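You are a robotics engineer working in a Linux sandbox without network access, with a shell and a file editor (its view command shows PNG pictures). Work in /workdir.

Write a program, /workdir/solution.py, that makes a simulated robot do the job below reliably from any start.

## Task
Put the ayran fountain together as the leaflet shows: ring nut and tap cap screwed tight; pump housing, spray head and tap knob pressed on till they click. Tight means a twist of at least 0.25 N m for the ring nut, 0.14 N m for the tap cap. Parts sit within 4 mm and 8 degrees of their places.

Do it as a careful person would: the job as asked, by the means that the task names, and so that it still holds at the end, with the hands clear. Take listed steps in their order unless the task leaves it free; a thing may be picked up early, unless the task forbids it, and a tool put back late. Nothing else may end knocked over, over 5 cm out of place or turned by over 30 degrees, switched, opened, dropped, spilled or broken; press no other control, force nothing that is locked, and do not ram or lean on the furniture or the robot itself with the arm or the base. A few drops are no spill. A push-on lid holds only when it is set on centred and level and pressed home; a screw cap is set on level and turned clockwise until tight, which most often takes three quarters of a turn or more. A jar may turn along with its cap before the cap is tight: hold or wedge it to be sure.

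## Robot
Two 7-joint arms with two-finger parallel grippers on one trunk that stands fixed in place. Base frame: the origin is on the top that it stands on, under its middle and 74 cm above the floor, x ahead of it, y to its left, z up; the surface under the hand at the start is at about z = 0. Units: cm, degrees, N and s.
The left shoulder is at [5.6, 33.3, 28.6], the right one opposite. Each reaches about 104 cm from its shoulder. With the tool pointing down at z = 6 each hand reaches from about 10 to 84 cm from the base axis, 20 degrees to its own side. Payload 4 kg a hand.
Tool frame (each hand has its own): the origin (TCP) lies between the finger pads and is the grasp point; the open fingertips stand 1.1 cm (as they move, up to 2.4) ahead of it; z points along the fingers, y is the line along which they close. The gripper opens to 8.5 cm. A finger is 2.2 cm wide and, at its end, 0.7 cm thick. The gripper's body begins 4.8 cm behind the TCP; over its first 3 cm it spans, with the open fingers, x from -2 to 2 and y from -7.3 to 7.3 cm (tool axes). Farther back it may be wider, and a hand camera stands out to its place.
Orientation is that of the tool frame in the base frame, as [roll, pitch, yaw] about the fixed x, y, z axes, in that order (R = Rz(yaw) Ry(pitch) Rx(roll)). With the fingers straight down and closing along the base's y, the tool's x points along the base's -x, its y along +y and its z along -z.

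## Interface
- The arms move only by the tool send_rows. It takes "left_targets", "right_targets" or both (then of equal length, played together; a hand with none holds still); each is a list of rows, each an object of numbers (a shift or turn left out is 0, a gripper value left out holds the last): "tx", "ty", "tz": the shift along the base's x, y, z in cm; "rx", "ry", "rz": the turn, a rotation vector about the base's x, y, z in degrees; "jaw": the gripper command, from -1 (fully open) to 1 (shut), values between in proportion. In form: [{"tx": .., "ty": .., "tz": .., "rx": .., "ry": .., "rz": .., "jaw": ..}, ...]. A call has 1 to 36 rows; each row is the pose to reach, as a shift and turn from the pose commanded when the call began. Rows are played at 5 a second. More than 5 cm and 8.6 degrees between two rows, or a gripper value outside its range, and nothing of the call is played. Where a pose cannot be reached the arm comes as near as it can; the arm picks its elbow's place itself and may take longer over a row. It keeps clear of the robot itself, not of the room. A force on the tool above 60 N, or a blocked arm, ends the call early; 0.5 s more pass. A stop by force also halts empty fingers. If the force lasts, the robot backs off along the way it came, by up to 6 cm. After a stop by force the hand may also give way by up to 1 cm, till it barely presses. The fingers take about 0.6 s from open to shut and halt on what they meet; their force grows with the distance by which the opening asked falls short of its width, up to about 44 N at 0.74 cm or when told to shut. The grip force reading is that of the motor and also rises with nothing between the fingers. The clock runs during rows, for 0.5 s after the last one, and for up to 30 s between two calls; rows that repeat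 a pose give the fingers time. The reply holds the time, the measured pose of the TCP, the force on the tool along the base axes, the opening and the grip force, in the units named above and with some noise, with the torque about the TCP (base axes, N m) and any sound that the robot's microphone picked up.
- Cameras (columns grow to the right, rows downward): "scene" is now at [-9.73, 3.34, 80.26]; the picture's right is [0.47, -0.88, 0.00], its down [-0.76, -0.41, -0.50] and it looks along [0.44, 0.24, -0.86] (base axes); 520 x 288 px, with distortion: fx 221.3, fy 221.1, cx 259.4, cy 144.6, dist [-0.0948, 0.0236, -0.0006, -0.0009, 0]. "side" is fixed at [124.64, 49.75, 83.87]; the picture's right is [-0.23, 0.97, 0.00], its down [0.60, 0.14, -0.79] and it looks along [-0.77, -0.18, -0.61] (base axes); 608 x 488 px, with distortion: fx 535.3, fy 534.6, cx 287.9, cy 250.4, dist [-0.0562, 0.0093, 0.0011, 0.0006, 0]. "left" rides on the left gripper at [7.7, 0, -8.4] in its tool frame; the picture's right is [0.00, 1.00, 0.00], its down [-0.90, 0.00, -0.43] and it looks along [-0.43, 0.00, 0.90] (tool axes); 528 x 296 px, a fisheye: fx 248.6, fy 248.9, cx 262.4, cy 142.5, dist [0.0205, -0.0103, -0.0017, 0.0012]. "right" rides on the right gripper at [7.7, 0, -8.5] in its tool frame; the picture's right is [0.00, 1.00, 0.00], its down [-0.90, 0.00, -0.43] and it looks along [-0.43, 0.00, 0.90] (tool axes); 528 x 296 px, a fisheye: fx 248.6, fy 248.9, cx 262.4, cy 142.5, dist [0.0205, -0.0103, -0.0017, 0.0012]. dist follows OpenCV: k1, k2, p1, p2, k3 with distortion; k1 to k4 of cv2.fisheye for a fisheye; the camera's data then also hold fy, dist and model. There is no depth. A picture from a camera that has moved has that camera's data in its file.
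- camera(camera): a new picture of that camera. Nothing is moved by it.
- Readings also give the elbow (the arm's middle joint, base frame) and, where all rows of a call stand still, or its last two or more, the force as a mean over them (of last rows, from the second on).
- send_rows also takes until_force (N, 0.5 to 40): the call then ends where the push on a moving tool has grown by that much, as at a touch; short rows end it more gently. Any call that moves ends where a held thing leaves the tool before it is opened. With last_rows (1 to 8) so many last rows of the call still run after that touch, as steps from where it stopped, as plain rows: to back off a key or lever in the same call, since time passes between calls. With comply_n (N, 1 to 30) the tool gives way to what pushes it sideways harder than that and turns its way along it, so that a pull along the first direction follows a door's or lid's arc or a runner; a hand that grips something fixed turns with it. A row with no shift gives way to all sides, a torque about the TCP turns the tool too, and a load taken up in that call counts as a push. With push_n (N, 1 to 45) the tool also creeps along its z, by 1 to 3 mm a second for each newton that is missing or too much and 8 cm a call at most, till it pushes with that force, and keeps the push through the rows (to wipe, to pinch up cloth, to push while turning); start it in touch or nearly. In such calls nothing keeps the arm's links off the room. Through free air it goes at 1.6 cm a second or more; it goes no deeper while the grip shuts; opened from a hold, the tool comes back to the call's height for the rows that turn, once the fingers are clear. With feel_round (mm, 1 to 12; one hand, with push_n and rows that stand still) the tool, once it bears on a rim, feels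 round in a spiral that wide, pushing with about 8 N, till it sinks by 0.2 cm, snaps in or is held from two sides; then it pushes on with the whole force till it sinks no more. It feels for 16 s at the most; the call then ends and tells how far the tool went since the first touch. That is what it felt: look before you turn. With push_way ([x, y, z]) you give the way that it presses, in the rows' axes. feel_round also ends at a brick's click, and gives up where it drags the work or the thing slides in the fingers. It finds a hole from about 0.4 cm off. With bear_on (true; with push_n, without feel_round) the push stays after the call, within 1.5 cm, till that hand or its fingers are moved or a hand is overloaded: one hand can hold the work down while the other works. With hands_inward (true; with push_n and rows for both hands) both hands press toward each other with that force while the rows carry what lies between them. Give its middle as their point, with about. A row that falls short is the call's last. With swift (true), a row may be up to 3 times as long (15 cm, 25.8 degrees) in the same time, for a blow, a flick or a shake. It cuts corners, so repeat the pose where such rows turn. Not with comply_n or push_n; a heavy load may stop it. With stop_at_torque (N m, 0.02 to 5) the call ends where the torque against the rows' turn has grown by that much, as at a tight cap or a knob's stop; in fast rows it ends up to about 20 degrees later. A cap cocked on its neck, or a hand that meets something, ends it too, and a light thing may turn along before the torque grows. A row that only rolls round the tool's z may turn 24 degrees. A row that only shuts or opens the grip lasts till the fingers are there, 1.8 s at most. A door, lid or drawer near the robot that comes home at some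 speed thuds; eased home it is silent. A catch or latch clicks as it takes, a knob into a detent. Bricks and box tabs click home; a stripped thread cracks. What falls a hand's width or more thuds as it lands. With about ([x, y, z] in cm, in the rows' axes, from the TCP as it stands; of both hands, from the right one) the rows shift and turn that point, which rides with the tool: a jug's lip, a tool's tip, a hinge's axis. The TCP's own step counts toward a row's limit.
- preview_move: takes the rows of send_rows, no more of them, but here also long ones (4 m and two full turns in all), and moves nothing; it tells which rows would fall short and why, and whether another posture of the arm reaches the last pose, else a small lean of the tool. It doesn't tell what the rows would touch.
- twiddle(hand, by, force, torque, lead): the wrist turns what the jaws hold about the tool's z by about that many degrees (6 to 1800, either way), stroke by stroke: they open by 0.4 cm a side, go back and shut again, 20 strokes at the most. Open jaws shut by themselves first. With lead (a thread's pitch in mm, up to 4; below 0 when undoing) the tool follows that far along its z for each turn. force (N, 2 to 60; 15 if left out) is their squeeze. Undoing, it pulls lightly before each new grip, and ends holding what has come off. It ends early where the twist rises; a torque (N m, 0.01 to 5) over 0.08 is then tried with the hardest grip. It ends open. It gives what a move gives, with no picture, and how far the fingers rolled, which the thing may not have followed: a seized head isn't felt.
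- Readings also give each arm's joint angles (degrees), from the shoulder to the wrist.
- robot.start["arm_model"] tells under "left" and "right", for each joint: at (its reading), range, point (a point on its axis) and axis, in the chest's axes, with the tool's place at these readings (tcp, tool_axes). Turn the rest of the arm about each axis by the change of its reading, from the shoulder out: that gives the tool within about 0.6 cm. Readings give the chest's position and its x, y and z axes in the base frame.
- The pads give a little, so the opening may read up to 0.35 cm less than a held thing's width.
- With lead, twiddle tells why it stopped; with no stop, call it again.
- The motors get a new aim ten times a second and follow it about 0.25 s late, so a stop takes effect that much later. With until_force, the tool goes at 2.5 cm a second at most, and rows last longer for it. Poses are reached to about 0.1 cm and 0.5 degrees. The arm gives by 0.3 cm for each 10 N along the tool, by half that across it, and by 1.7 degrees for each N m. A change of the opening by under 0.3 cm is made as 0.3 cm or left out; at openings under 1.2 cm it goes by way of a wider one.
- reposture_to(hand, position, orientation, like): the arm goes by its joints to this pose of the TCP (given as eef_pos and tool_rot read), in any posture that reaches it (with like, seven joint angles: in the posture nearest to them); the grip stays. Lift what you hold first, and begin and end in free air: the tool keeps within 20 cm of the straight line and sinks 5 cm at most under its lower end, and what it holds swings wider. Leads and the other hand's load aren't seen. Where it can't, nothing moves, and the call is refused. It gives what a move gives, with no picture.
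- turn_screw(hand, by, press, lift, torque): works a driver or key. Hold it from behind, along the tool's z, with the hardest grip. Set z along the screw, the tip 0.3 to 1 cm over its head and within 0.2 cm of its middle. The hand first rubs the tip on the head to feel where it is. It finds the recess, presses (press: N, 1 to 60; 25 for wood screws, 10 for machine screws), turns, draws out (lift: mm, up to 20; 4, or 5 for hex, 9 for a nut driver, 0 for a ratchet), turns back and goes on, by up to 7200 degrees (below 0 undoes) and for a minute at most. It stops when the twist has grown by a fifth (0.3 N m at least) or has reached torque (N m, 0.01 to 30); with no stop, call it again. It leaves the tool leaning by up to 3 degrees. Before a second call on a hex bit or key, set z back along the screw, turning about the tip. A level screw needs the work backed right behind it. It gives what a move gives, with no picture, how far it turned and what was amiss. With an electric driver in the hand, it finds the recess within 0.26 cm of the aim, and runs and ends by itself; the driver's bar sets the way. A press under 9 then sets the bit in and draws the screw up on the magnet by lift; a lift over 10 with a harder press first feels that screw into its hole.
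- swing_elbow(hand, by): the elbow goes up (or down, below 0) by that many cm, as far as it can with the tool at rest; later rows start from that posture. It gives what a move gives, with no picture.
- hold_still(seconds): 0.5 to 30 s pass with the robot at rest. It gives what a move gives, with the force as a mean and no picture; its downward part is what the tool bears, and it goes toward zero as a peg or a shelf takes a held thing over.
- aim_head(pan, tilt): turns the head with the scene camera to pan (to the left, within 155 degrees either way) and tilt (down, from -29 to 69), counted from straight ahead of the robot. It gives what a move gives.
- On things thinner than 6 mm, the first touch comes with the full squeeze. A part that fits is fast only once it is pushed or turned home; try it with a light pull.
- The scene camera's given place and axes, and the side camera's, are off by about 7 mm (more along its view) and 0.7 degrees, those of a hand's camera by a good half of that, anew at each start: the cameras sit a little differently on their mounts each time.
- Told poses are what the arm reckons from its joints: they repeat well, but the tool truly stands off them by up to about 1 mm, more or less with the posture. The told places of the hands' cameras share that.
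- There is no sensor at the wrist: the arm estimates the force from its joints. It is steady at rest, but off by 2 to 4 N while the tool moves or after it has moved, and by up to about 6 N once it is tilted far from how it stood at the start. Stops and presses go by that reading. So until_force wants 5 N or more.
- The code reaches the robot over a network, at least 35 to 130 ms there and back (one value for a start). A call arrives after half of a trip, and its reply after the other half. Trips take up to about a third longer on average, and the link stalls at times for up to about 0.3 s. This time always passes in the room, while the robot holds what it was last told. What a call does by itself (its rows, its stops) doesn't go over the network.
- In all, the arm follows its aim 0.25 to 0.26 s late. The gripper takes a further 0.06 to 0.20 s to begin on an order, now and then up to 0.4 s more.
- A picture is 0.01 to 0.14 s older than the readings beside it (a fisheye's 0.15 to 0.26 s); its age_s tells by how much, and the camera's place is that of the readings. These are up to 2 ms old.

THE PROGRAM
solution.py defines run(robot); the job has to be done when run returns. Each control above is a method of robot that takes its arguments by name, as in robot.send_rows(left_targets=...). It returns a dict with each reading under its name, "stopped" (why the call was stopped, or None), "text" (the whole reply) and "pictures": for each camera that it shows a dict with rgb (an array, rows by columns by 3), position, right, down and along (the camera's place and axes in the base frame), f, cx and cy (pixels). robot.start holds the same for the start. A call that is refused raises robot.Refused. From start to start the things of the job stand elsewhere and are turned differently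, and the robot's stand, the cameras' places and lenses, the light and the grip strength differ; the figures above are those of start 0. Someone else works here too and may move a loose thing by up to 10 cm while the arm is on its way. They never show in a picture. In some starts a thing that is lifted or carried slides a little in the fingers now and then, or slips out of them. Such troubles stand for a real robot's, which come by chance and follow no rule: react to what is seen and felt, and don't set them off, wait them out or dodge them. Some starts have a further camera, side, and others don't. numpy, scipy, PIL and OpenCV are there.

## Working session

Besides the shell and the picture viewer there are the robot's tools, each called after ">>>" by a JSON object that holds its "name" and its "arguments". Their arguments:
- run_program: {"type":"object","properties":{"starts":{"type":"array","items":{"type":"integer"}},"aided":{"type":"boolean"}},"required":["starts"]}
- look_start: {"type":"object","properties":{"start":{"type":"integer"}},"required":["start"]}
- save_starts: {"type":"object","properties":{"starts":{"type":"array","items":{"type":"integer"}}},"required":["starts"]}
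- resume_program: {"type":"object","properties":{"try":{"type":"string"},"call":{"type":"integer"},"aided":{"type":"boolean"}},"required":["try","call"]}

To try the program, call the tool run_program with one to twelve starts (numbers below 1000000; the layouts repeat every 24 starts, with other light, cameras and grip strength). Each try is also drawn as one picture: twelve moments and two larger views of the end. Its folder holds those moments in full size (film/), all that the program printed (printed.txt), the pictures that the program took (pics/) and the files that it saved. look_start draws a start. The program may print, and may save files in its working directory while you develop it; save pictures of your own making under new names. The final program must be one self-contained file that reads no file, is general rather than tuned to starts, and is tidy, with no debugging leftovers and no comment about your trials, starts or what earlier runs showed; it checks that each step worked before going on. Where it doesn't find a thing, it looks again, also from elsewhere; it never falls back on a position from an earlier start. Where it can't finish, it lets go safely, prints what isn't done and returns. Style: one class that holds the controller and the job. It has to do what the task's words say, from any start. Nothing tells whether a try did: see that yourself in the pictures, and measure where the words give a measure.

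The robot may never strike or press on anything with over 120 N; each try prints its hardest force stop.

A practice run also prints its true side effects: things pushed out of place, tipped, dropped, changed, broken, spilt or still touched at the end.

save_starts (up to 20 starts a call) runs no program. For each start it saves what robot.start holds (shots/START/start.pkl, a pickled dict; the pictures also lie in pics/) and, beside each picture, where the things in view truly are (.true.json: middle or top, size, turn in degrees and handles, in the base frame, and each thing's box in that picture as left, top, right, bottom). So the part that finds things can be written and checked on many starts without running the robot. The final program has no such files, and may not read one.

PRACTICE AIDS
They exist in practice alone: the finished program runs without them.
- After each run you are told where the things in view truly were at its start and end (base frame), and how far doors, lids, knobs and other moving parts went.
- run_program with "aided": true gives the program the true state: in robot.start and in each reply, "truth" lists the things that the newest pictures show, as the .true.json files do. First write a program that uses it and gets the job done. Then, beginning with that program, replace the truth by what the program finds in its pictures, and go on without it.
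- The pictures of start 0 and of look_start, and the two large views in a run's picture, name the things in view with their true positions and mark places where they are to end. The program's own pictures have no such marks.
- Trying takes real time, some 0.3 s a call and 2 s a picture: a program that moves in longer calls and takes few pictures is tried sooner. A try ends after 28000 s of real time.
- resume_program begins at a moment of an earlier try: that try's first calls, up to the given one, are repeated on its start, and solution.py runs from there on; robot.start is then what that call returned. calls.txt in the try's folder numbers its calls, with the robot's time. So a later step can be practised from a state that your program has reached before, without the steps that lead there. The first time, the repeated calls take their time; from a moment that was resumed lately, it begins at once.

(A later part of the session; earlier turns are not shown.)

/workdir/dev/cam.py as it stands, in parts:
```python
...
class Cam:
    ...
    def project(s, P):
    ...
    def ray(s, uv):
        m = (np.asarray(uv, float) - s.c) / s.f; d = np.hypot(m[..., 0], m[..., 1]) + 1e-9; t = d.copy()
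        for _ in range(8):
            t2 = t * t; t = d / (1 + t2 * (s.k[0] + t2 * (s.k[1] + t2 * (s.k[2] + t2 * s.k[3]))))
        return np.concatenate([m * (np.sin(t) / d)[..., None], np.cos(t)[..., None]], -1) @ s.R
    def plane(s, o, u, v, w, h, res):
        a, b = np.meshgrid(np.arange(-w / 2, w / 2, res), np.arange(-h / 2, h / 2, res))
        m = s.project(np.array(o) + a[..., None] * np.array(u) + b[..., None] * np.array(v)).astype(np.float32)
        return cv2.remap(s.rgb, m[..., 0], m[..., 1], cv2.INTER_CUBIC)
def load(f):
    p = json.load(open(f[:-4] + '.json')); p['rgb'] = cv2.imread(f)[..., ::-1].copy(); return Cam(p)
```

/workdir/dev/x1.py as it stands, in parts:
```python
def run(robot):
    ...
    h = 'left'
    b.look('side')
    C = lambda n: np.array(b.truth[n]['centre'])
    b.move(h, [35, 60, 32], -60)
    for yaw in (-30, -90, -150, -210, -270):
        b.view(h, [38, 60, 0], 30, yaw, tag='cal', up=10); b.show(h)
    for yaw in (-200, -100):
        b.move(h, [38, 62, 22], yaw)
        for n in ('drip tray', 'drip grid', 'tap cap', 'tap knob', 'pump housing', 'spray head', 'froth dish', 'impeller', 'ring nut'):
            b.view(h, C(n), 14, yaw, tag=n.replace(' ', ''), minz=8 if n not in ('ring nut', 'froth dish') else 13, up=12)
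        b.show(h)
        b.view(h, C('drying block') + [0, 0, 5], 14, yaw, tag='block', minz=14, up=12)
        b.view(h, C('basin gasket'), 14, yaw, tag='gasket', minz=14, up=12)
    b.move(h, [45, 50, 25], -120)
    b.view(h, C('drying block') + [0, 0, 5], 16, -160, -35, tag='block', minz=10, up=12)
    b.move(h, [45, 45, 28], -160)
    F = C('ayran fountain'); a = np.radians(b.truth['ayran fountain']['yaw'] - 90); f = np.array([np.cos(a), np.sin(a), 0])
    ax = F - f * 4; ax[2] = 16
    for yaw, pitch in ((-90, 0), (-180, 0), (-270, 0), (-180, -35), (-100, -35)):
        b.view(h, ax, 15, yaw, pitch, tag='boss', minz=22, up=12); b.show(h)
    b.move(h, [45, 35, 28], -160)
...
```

View /workdir/tmp/m.png

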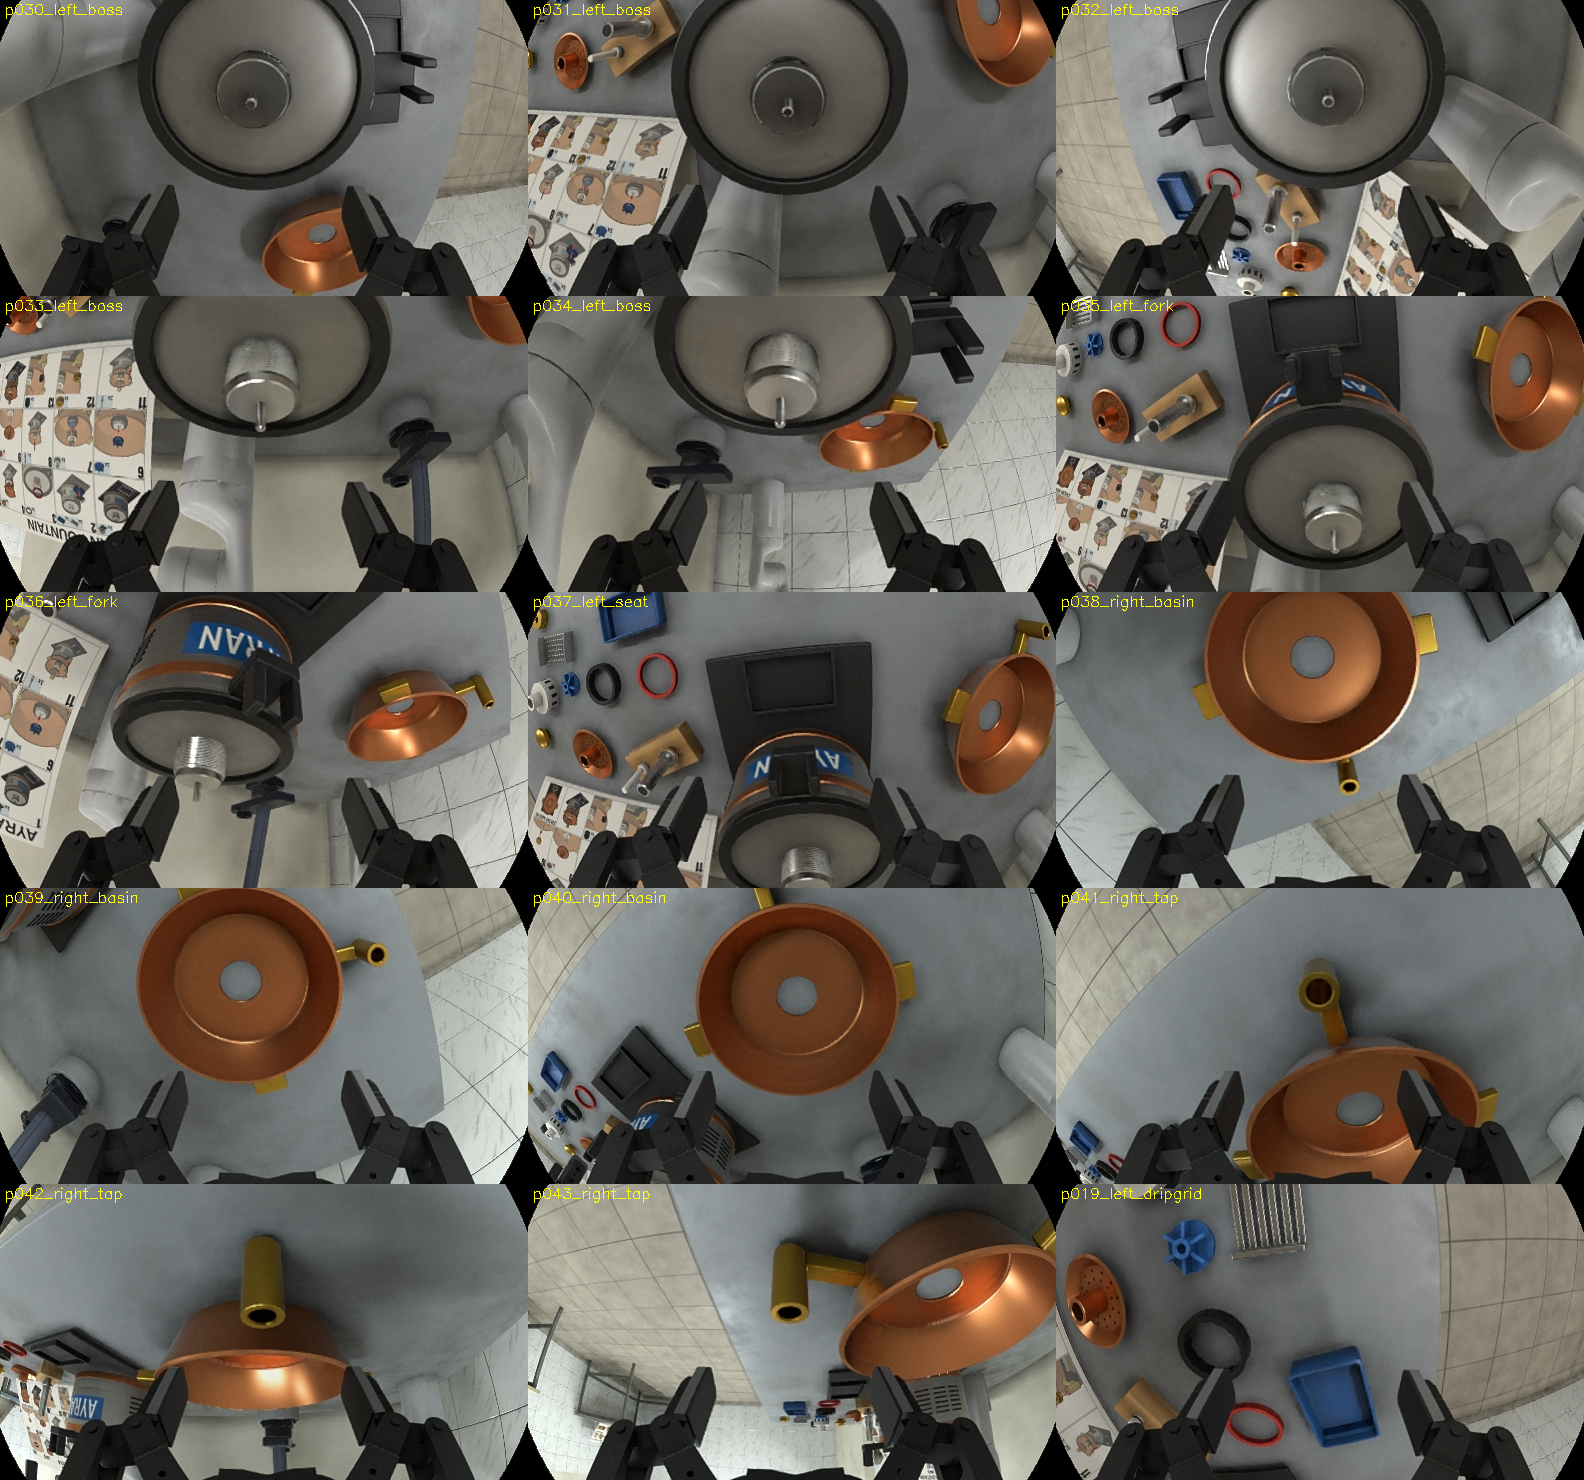

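```bash
cd /workdir; cat > dev/ba.py <<'E'
import sys; sys.path.insert(0,'/workdir/dev')
from cam import *
import pickle, glob, itertools
from scipy.spatial.transform import Rotation as Rot
from scipy.optimize import least_squares
def get(run,n):
    f=glob.glob(f'/workdir/runs/{run}_*/p{int(n):03d}_*.pkl')[0]
    p=pickle.load(open(f,'rb')); c=Cam(p); c.d=p; c.name=f.split('/')[-1][:-4]; return c
def corrected(c,x):
    import copy; d=copy.copy(c); d.p=c.p+c.R.T@x[:3]; d.R=Rot.from_rotvec(x[3:6],degrees=True).as_matrix().T@c.R; return d
def feats(c):
    g=cv2.cvtColor(c.rgb,cv2.COLOR_RGB2GRAY); g=cv2.resize(g,None,fx=2,fy=2,interpolation=cv2.INTER_CUBIC)
    m=np.full(g.shape,255,np.uint8); m[350:]=0; m[350:,390:660]=255; m[560:]=0
    k,d=cv2.SIFT_create(contrastThreshold=0.015,enable_precise_upscale=True).detectAndCompute(g,m)
    return (np.array([a.pt for a in k])+0.5)/2-0.5, d
def calibrate(cams,verbose=True):
    F=[feats(c) for c in cams]; M=[]
    bf=cv2.BFMatcher()
    for i,j in itertools.combinations(range(len(cams)),2):
        if np.linalg.norm(cams[i].p-cams[j].p)<3: continue
        m=[(a.queryIdx,a.trainIdx) for a,b in bf.knnMatch(F[i][1],F[j][1],k=2) if a.distance<0.7*b.distance]
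        if len(m)<8: continue
        m=np.array(m); ri=cams[i].ray(F[i][0][m[:,0]])@cams[i].R.T; rj=cams[j].ray(F[j][0][m[:,1]])@cams[j].R.T
        M.append((i,j,ri,rj))
    def res(x,M):
        C=[corrected(c,x) for c in cams]; o=[]
        for i,j,ri,rj in M:
            a=ri@C[i].R; b=rj@C[j].R; t=C[j].p-C[i].p; t/=np.linalg.norm(t)
            e=np.cross(a,b)@t/np.sqrt((np.cross(a,t)**2).sum(1)+(np.cross(b,t)**2).sum(1))
            o.append(e*248)
        return np.concatenate(o+[x/3])
    x=np.zeros(6)
    for s in (3,1,0.4):
        r=least_squares(res,x,args=(M,),loss='cauchy',f_scale=s); x=r.x
    e=r.fun
    if verbose: print('n',len(e),'inl',(abs(e)<1).sum(),'med',np.median(abs(e[abs(e)<2])),'x',x.round(3),'sd',(0.3*np.sqrt(np.diag(np.linalg.inv(r.jac.T@r.jac)))).round(3))
    return x
if __name__=='__main__':
    calibrate([get('004',n) for n in range(2,7)])
    calibrate([get('004',n) for n in range(2,18)])
    calibrate([get('004',n) for n in range(18,38)])
    calibrate([get('004',n) for n in range(2,38)])
    calibrate([get('004',n) for n in range(38,44)])
    for n in (2,5,20,31,39):
        c=get('004',n); R=Rot.from_euler('xyz',c.d['rpy'],degrees=True); print(R.inv().apply(c.p-c.d['tcp']).round(3),R.inv().apply(c.R).round(4).tolist())
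    for i in range(0,24,3):
        s=pickle.load(open(f'/workdir/shots/{i}/start.pkl','rb'))
        for h in('left','right'):
            c=Cam(s['pictures'][h]); R=Rot.from_euler('xyz',s[h+'_tool_rot'],degrees=True); print(i,h,R.inv().apply(c.p-s[h+'_eef_pos']).round(2),R.inv().apply(c.R[2]).round(3),c.f,c.c,c.k)
E
python3 dev/ba.py
```

```text
n 1159 inl 451 med 0.23555053604506532 x [ 0.178  2.18  -0.329  0.056 -0.553  0.116] sd [0.103 0.621 0.973 0.022 0.403 0.845]
n 5815 inl 1969 med 0.21620937878887345 x [ 0.211  1.798 -3.828  0.073 -0.437 -0.128] sd [0.008 0.615 1.293 0.014 0.013 0.014]
n 7414 inl 2576 med 0.20681942224741245 x [ 0.218 -0.05  -0.1    0.087 -0.418 -0.228] sd [0.01  0.014 0.01  0.021 0.011 0.01 ]
n 24625 inl 7590 med 0.21277542445208247 x [ 0.24  -0.008 -0.096  0.088 -0.457 -0.188] sd [0.003 0.004 0.005 0.006 0.005 0.005]
n 496 inl 72 med 0.5547578825801153 x [ -0.1    23.941 -13.455   3.583  -0.804  -0.471] sd [0.027 0.127 0.158 0.064 0.066 0.093]
[ 7.72   0.039 -8.467] [[0.0009, 1.0001, 0.0002], [-0.9029, 0.001, -0.43], [-0.4299, 0.0002, 0.9028]]
[ 7.69  -0.039 -8.47 ] [[0.0025, 1.0, 0.0007], [-0.9022, 0.0024, -0.4312], [-0.4311, 0.0004, 0.9023]]
[ 7.719 -0.029 -8.483] [[0.0019, 1.0, 0.0006], [-0.9027, 0.0018, -0.4302], [-0.4302, 0.0002, 0.9027]]
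[ 7.675 -0.014 -8.487] [[0.0016, 1.0, 0.0012], [-0.9028, 0.0021, -0.4303], [-0.4303, -0.0004, 0.9028]]
[ 7.576  0.016 -8.423] [[0.0017, 0.9999, 0.0012], [-0.903, 0.0022, -0.4296], [-0.4296, -0.0004, 0.903]]
0 left [ 7.76 -0.   -8.47] [-0.43   0.002  0.903] [248.6 248.9] [262.4 142.5] [ 0.0205 -0.0103 -0.0017  0.0012]
0 right [ 7.59 -0.01 -8.46] [-0.43   0.001  0.903] [248.6 248.9] [262.4 142.5] [ 0.0205 -0.0103 -0.0017  0.0012]
3 left [ 7.86  0.04 -8.38] [-0.43  -0.001  0.903] [248.6 248.9] [262.4 142.5] [ 0.0205 -0.0103 -0.0017  0.0012]
3 right [ 7.7  -0.11 -8.43] [-0.43  -0.     0.903] [248.6 248.9] [262.4 142.5] [ 0.0205 -0.0103 -0.0017  0.0012]
6 left [ 7.65  0.02 -8.45] [-0.43   0.002  0.903] [248.6 248.9] [262.4 142.5] [ 0.0205 -0.0103 -0.0017  0.0012]
6 right [ 7.8  -0.01 -8.42] [-0.431  0.002  0.902] [248.6 248.9] [262.4 142.5] [ 0.0205 -0.0103 -0.0017  0.0012]
9 left [ 7.63 -0.02 -8.47] [-0.43  -0.001  0.903] [248.6 248.9] [262.4 142.5] [ 0.0205 -0.0103 -0.0017  0.0012]
9 right [ 7.73  0.05 -8.42] [-0.429 -0.001  0.903] [248.6 248.9] [262.4 142.5] [ 0.0205 -0.0103 -0.0017  0.0012]
12 left [ 7.68 -0.04 -8.46] [-0.431  0.     0.903] [248.6 248.9] [262.4 142.5] [ 0.0205 -0.0103 -0.0017  0.0012]
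12 right [ 7.66  0.09 -8.44] [-0.431  0.001  0.902] [248.6 248.9] [262.4 142.5] [ 0.0205 -0.0103 -0.0017  0.0012]
15 left [ 7.72  0.02 -8.45] [-0.43  -0.001  0.903] [248.6 248.9] [262.4 142.5] [ 0.0205 -0.0103 -0.0017  0.0012]
15 right [ 7.64 -0.02 -8.44] [-0.431  0.001  0.903] [248.6 248.9] [262.4 142.5] [ 0.0205 -0.0103 -0.0017  0.0012]
18 left [ 7.64  0.01 -8.45] [-0.43   0.001  0.903] [248.6 248.9] [262.4 142.5] [ 0.0205 -0.0103 -0.0017  0.0012]
18 right [ 7.78 -0.02 -8.44] [-0.43   0.001  0.903] [248.6 248.9] [262.4 142.5] [ 0.0205 -0.0103 -0.0017  0.0012]
21 left [ 7.65  0.02 -8.45] [-0.43   0.     0.903] [248.6 248.9] [262.4 142.5] [ 0.0205 -0.0103 -0.0017  0.0012]
21 right [ 7.76  0.01 -8.44] [-0.43   0.001  0.903] [248.6 248.9] [262.4 142.5] [ 0.0205 -0.0103 -0.0017  0.0012]
```

```bash
cd /workdir; cat > dev/meas.py <<'E'
from ba import *
from scipy.ndimage import map_coordinates
XL=np.array([0.24,-0.008,-0.096,0.088,-0.457,-0.188])
def top(c,o,z,w=10,res=0.02,yaw=0):
    a=np.radians(yaw); f=np.array([np.cos(a),np.sin(a),0]); l=np.array([-f[1],f[0],0])
    im=c.plane([o[0],o[1],z],f,-l,w,w,res)
    im=np.ascontiguousarray(im[...,::-1]); n=im.shape[0]
    return im
def grid(im,w,res,step=1,col=(0,255,0)):
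    n=im.shape[0]; m=im.shape[1]; o=im.copy()
    for k in np.arange(-int(w/2),int(w/2)+1,step):
        for l in np.arange(-int(w/2),int(w/2)+1,step):
            cv2.circle(o,(int(round(m/2+k/res)),int(round(n/2+l/res))),2 if (k==0 or l==0) else 1,col,-1)
    return o
def circ(o,r,z,n=72):
    t=np.linspace(0,2*np.pi,n,endpoint=False); return np.c_[o[0]+r*np.cos(t),o[1]+r*np.sin(t),np.full(n,z)]
def crop(c,P,half,sc,curves=(),gain=1):
    u=c.project(np.array(P,float)); x0,y0=u[0]-half,u[1]-half
    M=np.array([[sc,0,-x0*sc],[0,sc,-y0*sc]]); im=cv2.warpAffine(c.rgb[...,::-1].copy(),M,(int(2*half*sc),)*2,flags=cv2.INTER_CUBIC)
    if gain!=1: im=(255*(im/255.)**(1/gain)).astype(np.uint8)
    for k,Q in enumerate(curves):
        for q in (c.project(Q)-[x0,y0])*sc: cv2.circle(im,(int(round(q[0]*4)),int(round(q[1]*4))),4,[(0,255,0),(255,0,255),(0,255,255),(255,255,0),(0,0,255)][k%5],-1,cv2.LINE_AA,2)
    return im
def save(ims,cols,f='/workdir/tmp/m.png'):
    ims=list(ims); H=max(i.shape[0] for i in ims); W=max(i.shape[1] for i in ims)
    ims=[cv2.copyMakeBorder(i,0,H-i.shape[0],0,W-i.shape[1],0) for i in ims]
    while len(ims)%cols: ims.append(np.zeros_like(ims[0]))
    cv2.imwrite(f,np.vstack([np.hstack(ims[r:r+cols]) for r in range(0,len(ims),cols)]))
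def edges(c,P,T,k):
    u=c.project(P); t=c.project(P+T*0.01)-u; t/=np.linalg.norm(t,axis=1)[:,None]; n=np.c_[t[:,1],-t[:,0]]
    s=np.arange(-k-1,k+1.01,0.25); q=u[:,None]+n[:,None]*s[:,None]
    im=cv2.GaussianBlur(c.rgb.astype(np.float32),(0,0),0.5)
    v=cv2.remap(im,q[...,0].astype(np.float32),q[...,1].astype(np.float32),cv2.INTER_CUBIC)
    g=np.linalg.norm(v[:,4:]-v[:,:-4],axis=2); s=s[2:-2]; j=g[:,1:-1].argmax(1)+1; i=np.arange(len(P))
    a,b,d=g[i,j-1],g[i,j],g[i,j+1]; off=s[j]+0.25*np.clip(0.5*(a-d)/(a-2*b+d-1e-6),-1,1)
    ok=(b>=a)&(b>=d)&(b>6)&(u[:,0]>3)&(u[:,0]<524)&(u[:,1]>3)&(u[:,1]<292)
    return u+n*off[:,None],n,ok*np.minimum(b,40)/40
def fitcircle(C,x,ks=(3,2,1.5,1.5),fix=()):
    x=np.array(x,float); t=np.linspace(0,2*np.pi,90,endpoint=False); T=np.c_[-np.sin(t),np.cos(t),0*t]; x0=x.copy(); w0=np.zeros(4); w0[list(fix)]=1000
    for k in ks:
        E=[edges(c,circ(x,x[2],x[3],90),T,k) for c in C]
        f=lambda x:np.concatenate([((c.project(circ(x,x[2],x[3],90))-e[0])*e[1]).sum(1)*e[2] for c,e in zip(C,E)]+[(x-x0)*w0])
        r=least_squares(f,x,loss='cauchy',f_scale=0.3); x=r.x
    w=np.concatenate([e[2] for e in E]); return x.round(3), round(float(np.median(abs(r.fun[:-4][w>0]/w[w>0]))),2), round(float((w>0).mean()),2)
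E
cat > tmp/d.py <<'E'
import sys; sys.path.insert(0,'dev')
from meas import *
G=lambda *n:[corrected(get('004',i),XL) for i in n]
a=np.radians(7); f=np.array([np.cos(a),np.sin(a)]); ax=np.array([27.6,27.9])-4.5*f
C=G(30,31,32,33,34,35)
for r,z in((8.2,13.8),(7.2,13.8),(2.3,17)): print(fitcircle(C,[*ax,r,z],ks=(8,6,4,3,2,1.5)))
save([crop(c,[*ax,15],130,2,gain=1.6) for c in G(30,32,33,34,35,36)],3)
E
python3 tmp/d.py
```

```text
(array([23.082, 27.413,  8.568, 14.279]), 0.23, 0.73)
(array([23.077, 27.417,  7.363, 13.63 ]), 0.19, 0.76)
(array([23.094, 27.411,  2.103, 16.821]), 0.25, 0.92)
```

View /workdir/tmp/m.png

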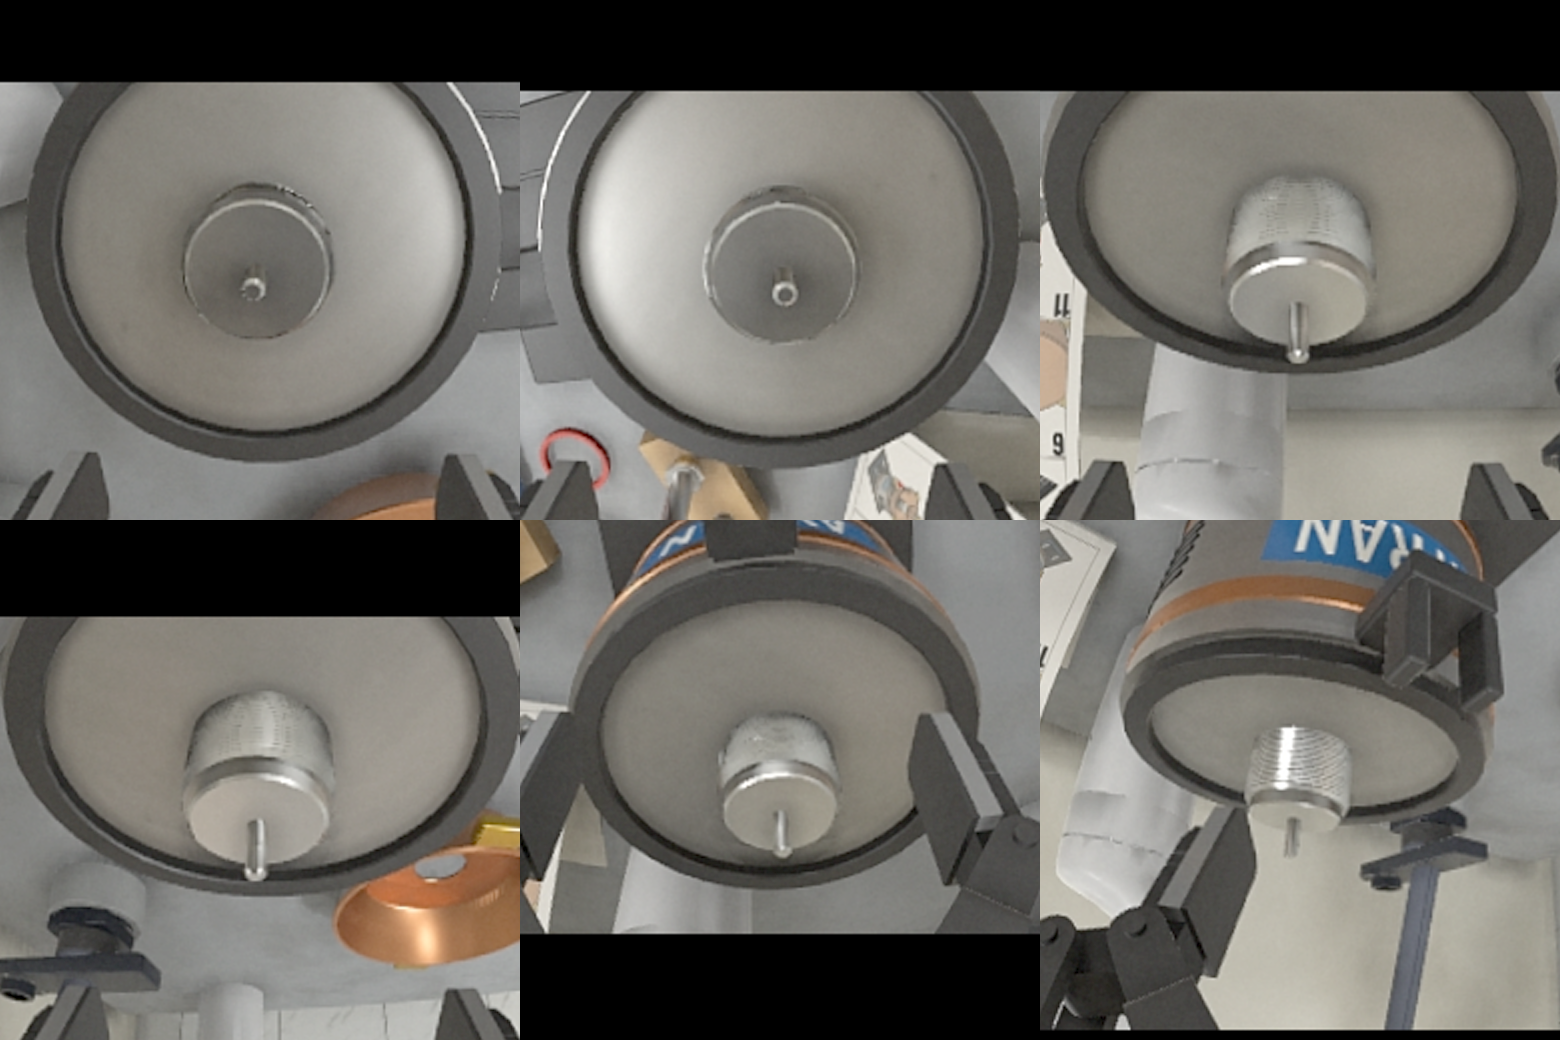

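```bash
cd /workdir; cat > tmp/d.py <<'E'
import sys; sys.path.insert(0,'dev')
from meas import *
G=lambda *n:[corrected(get('004',i),XL) for i in n]
a=np.radians(7); f=np.array([np.cos(a),np.sin(a)]); ax=np.array([23.085,27.413])
def g(im): return (255*(im/255.)**(1/1.8)).astype(np.uint8)
ims=[grid(g(top(c,ax+14*f,1.3,13,0.025,7)),13,0.025) for c in G(37,17,35)]
ims+=[grid(g(top(c,ax+11*f,16.5,8,0.0154,7)),8,0.0154) for c in G(30,32,35)]
ims+=[grid(g(top(c,ax+11*f,16.5,8,0.0154,7)),8,0.0154) for c in G(34,36,37)]
save(ims,3)
E
python3 tmp/d.py
```

```text
(no output)
```

View /workdir/tmp/m.png

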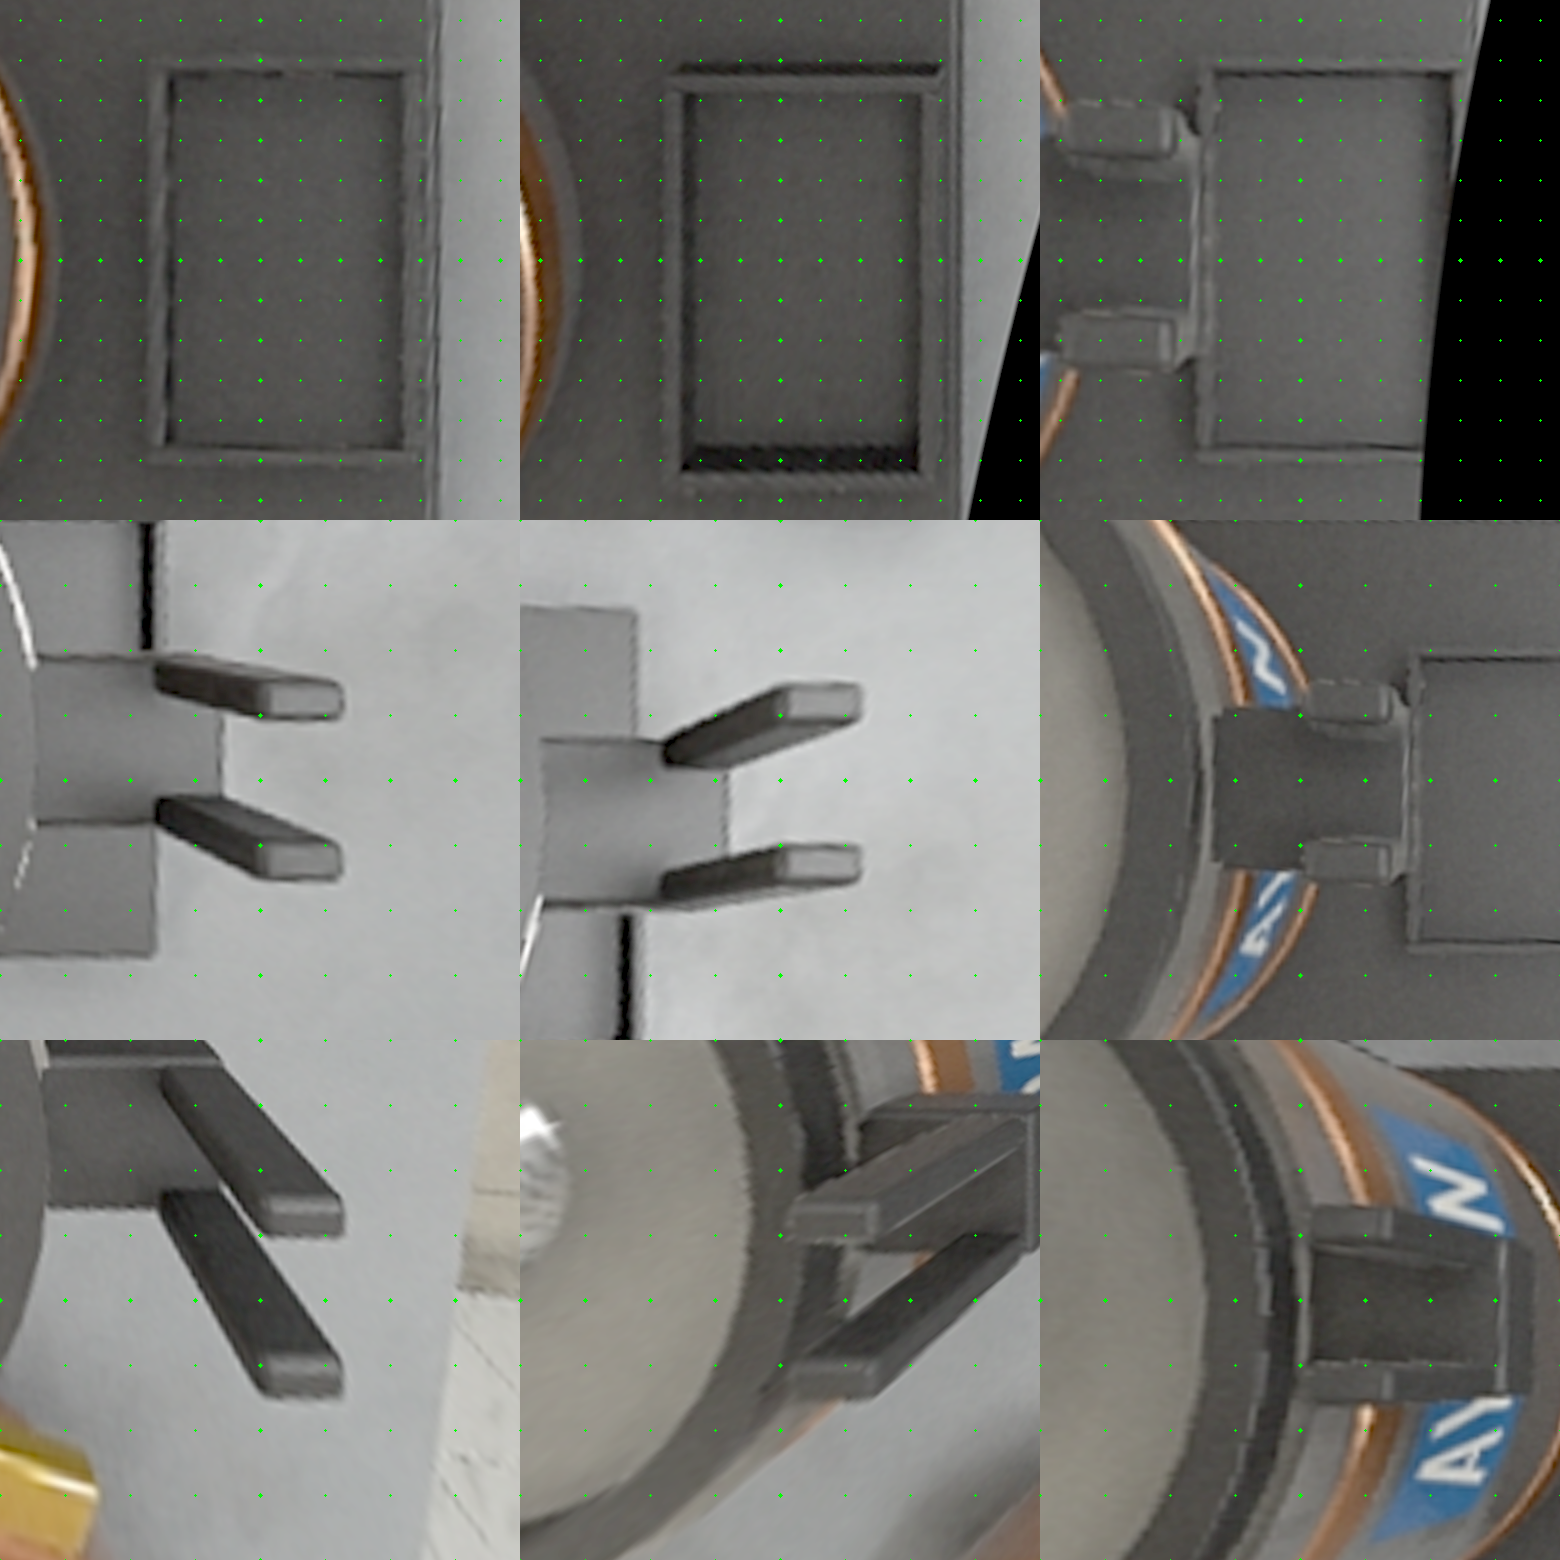

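```bash
cd /workdir; cat > tmp/d.py <<'E'
import sys; sys.path.insert(0,'dev')
from meas import *
G=lambda *n:[corrected(get('004',i),XL) for i in n]
def g(im): return (255*(im/255.)**(1/1.3)).astype(np.uint8)
ims=[grid(g(top(c,[47.3,48.6],2.2,11,0.0282,7)),11,0.0282) for c in G(7,18,8,19)]
ims+=[grid(g(top(c,[47.4,59.3],2.0,11,0.0282,-5)),11,0.0282) for c in G(7,8,9,15)]
ims+=[grid(g(top(c,[47.4,59.3],0.3,11,0.0282,-5)),11,0.0282) for c in G(7,8,9,15)]
save(ims,4)
E
python3 tmp/d.py
```

```text
(no output)
```

View /workdir/tmp/m.png

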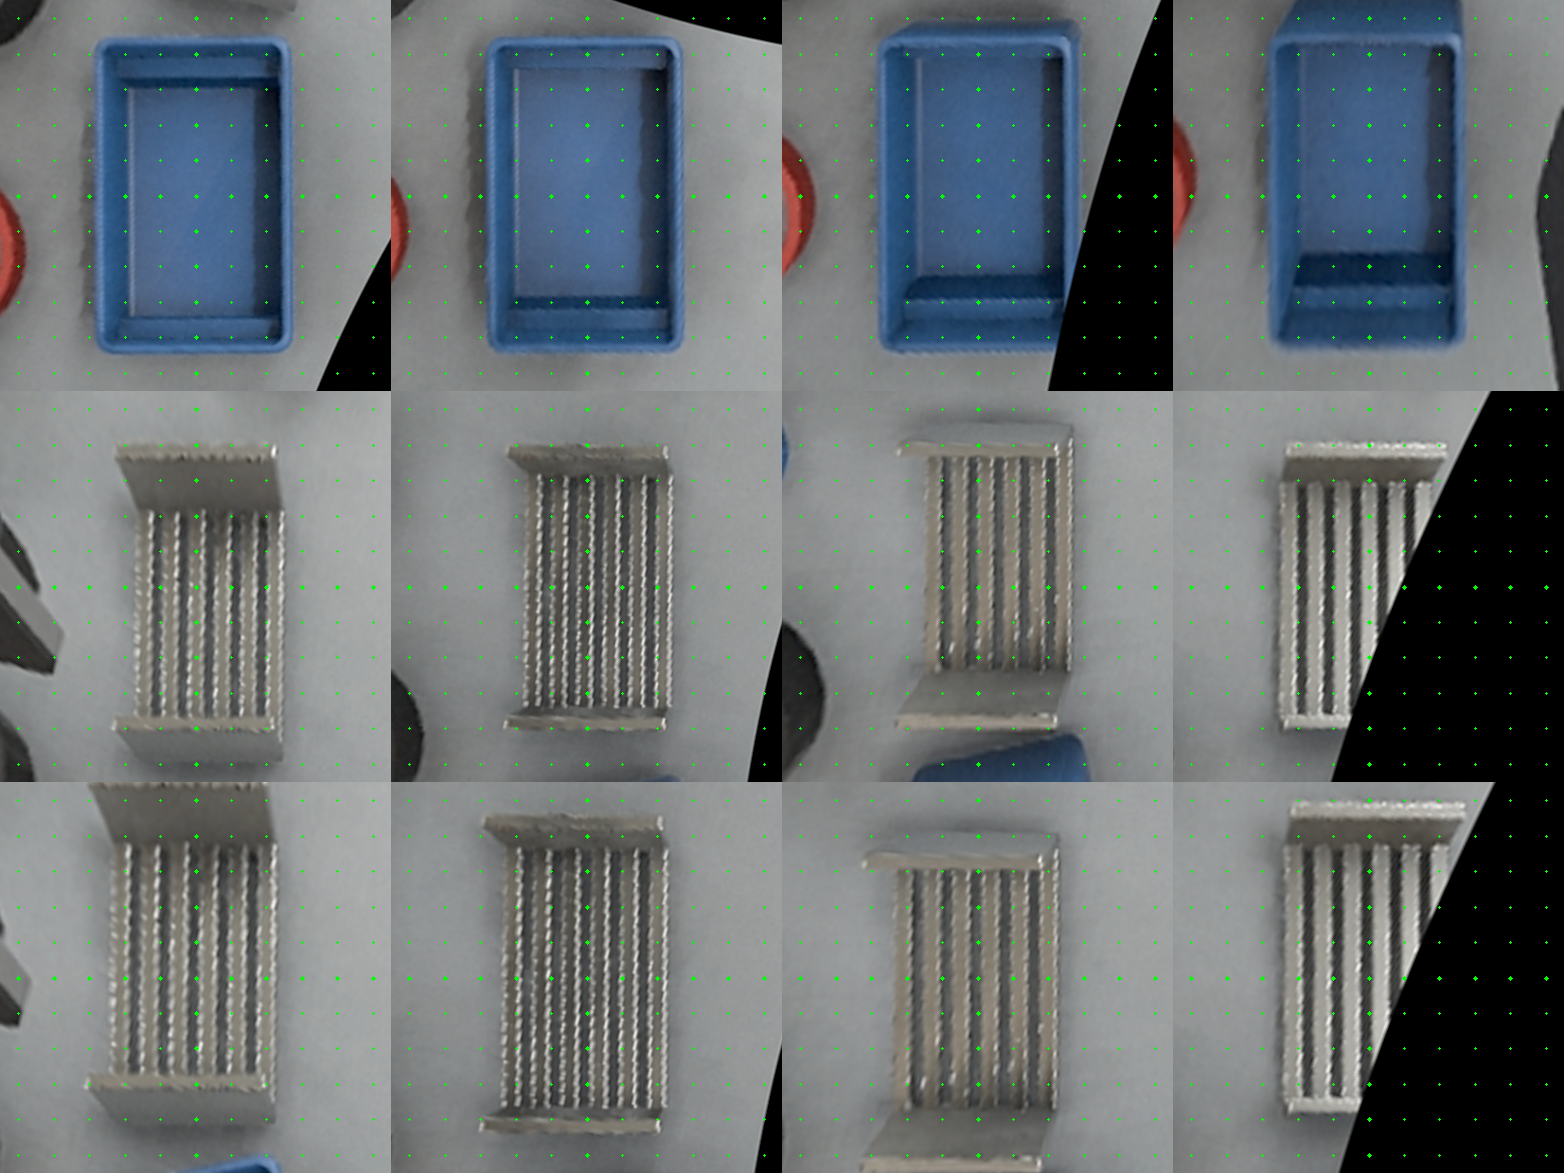

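```bash
cd /workdir; cat > tmp/d.py <<'E'
import sys; sys.path.insert(0,'dev')
from meas import *
G=lambda *n:[corrected(get('004',i),XL) for i in n]
T=get('004',8).d['truth']
def row(n,ids,half=3.6,gain=1.3):
    c0=np.array(T[n]['centre']); o=[]
    for c in G(*ids):
        d=np.linalg.norm(c.p-c0); ax=(c0-c.p)/d; u=np.cross(ax,[0,0,1]); u/=np.linalg.norm(u); v=np.cross(ax,u)
        im=np.ascontiguousarray(c.plane(c0,u,v,2*half,2*half,2*half/311)[:311,:311,::-1]); im=(255*(im/255.)**(1/gain)).astype(np.uint8)
        cv2.putText(im,f'{c.name[:4]} el {np.degrees(np.arcsin(-ax[2])):.0f}',(3,14),0,0.5,(0,255,255),1); o.append(im)
    return o
ims=row('ring nut',(15,26,14,7,8),gain=1.8)+row('basin gasket',(17,28,7,14,8))+row('impeller',(14,25,11,8,10),2.5)+row('pump housing',(11,22,10,9,14),4,1)+row('froth dish',(13,24,12,14,19),5.2)
save(ims,5)
E
python3 tmp/d.py
```

```text
(no output)
```

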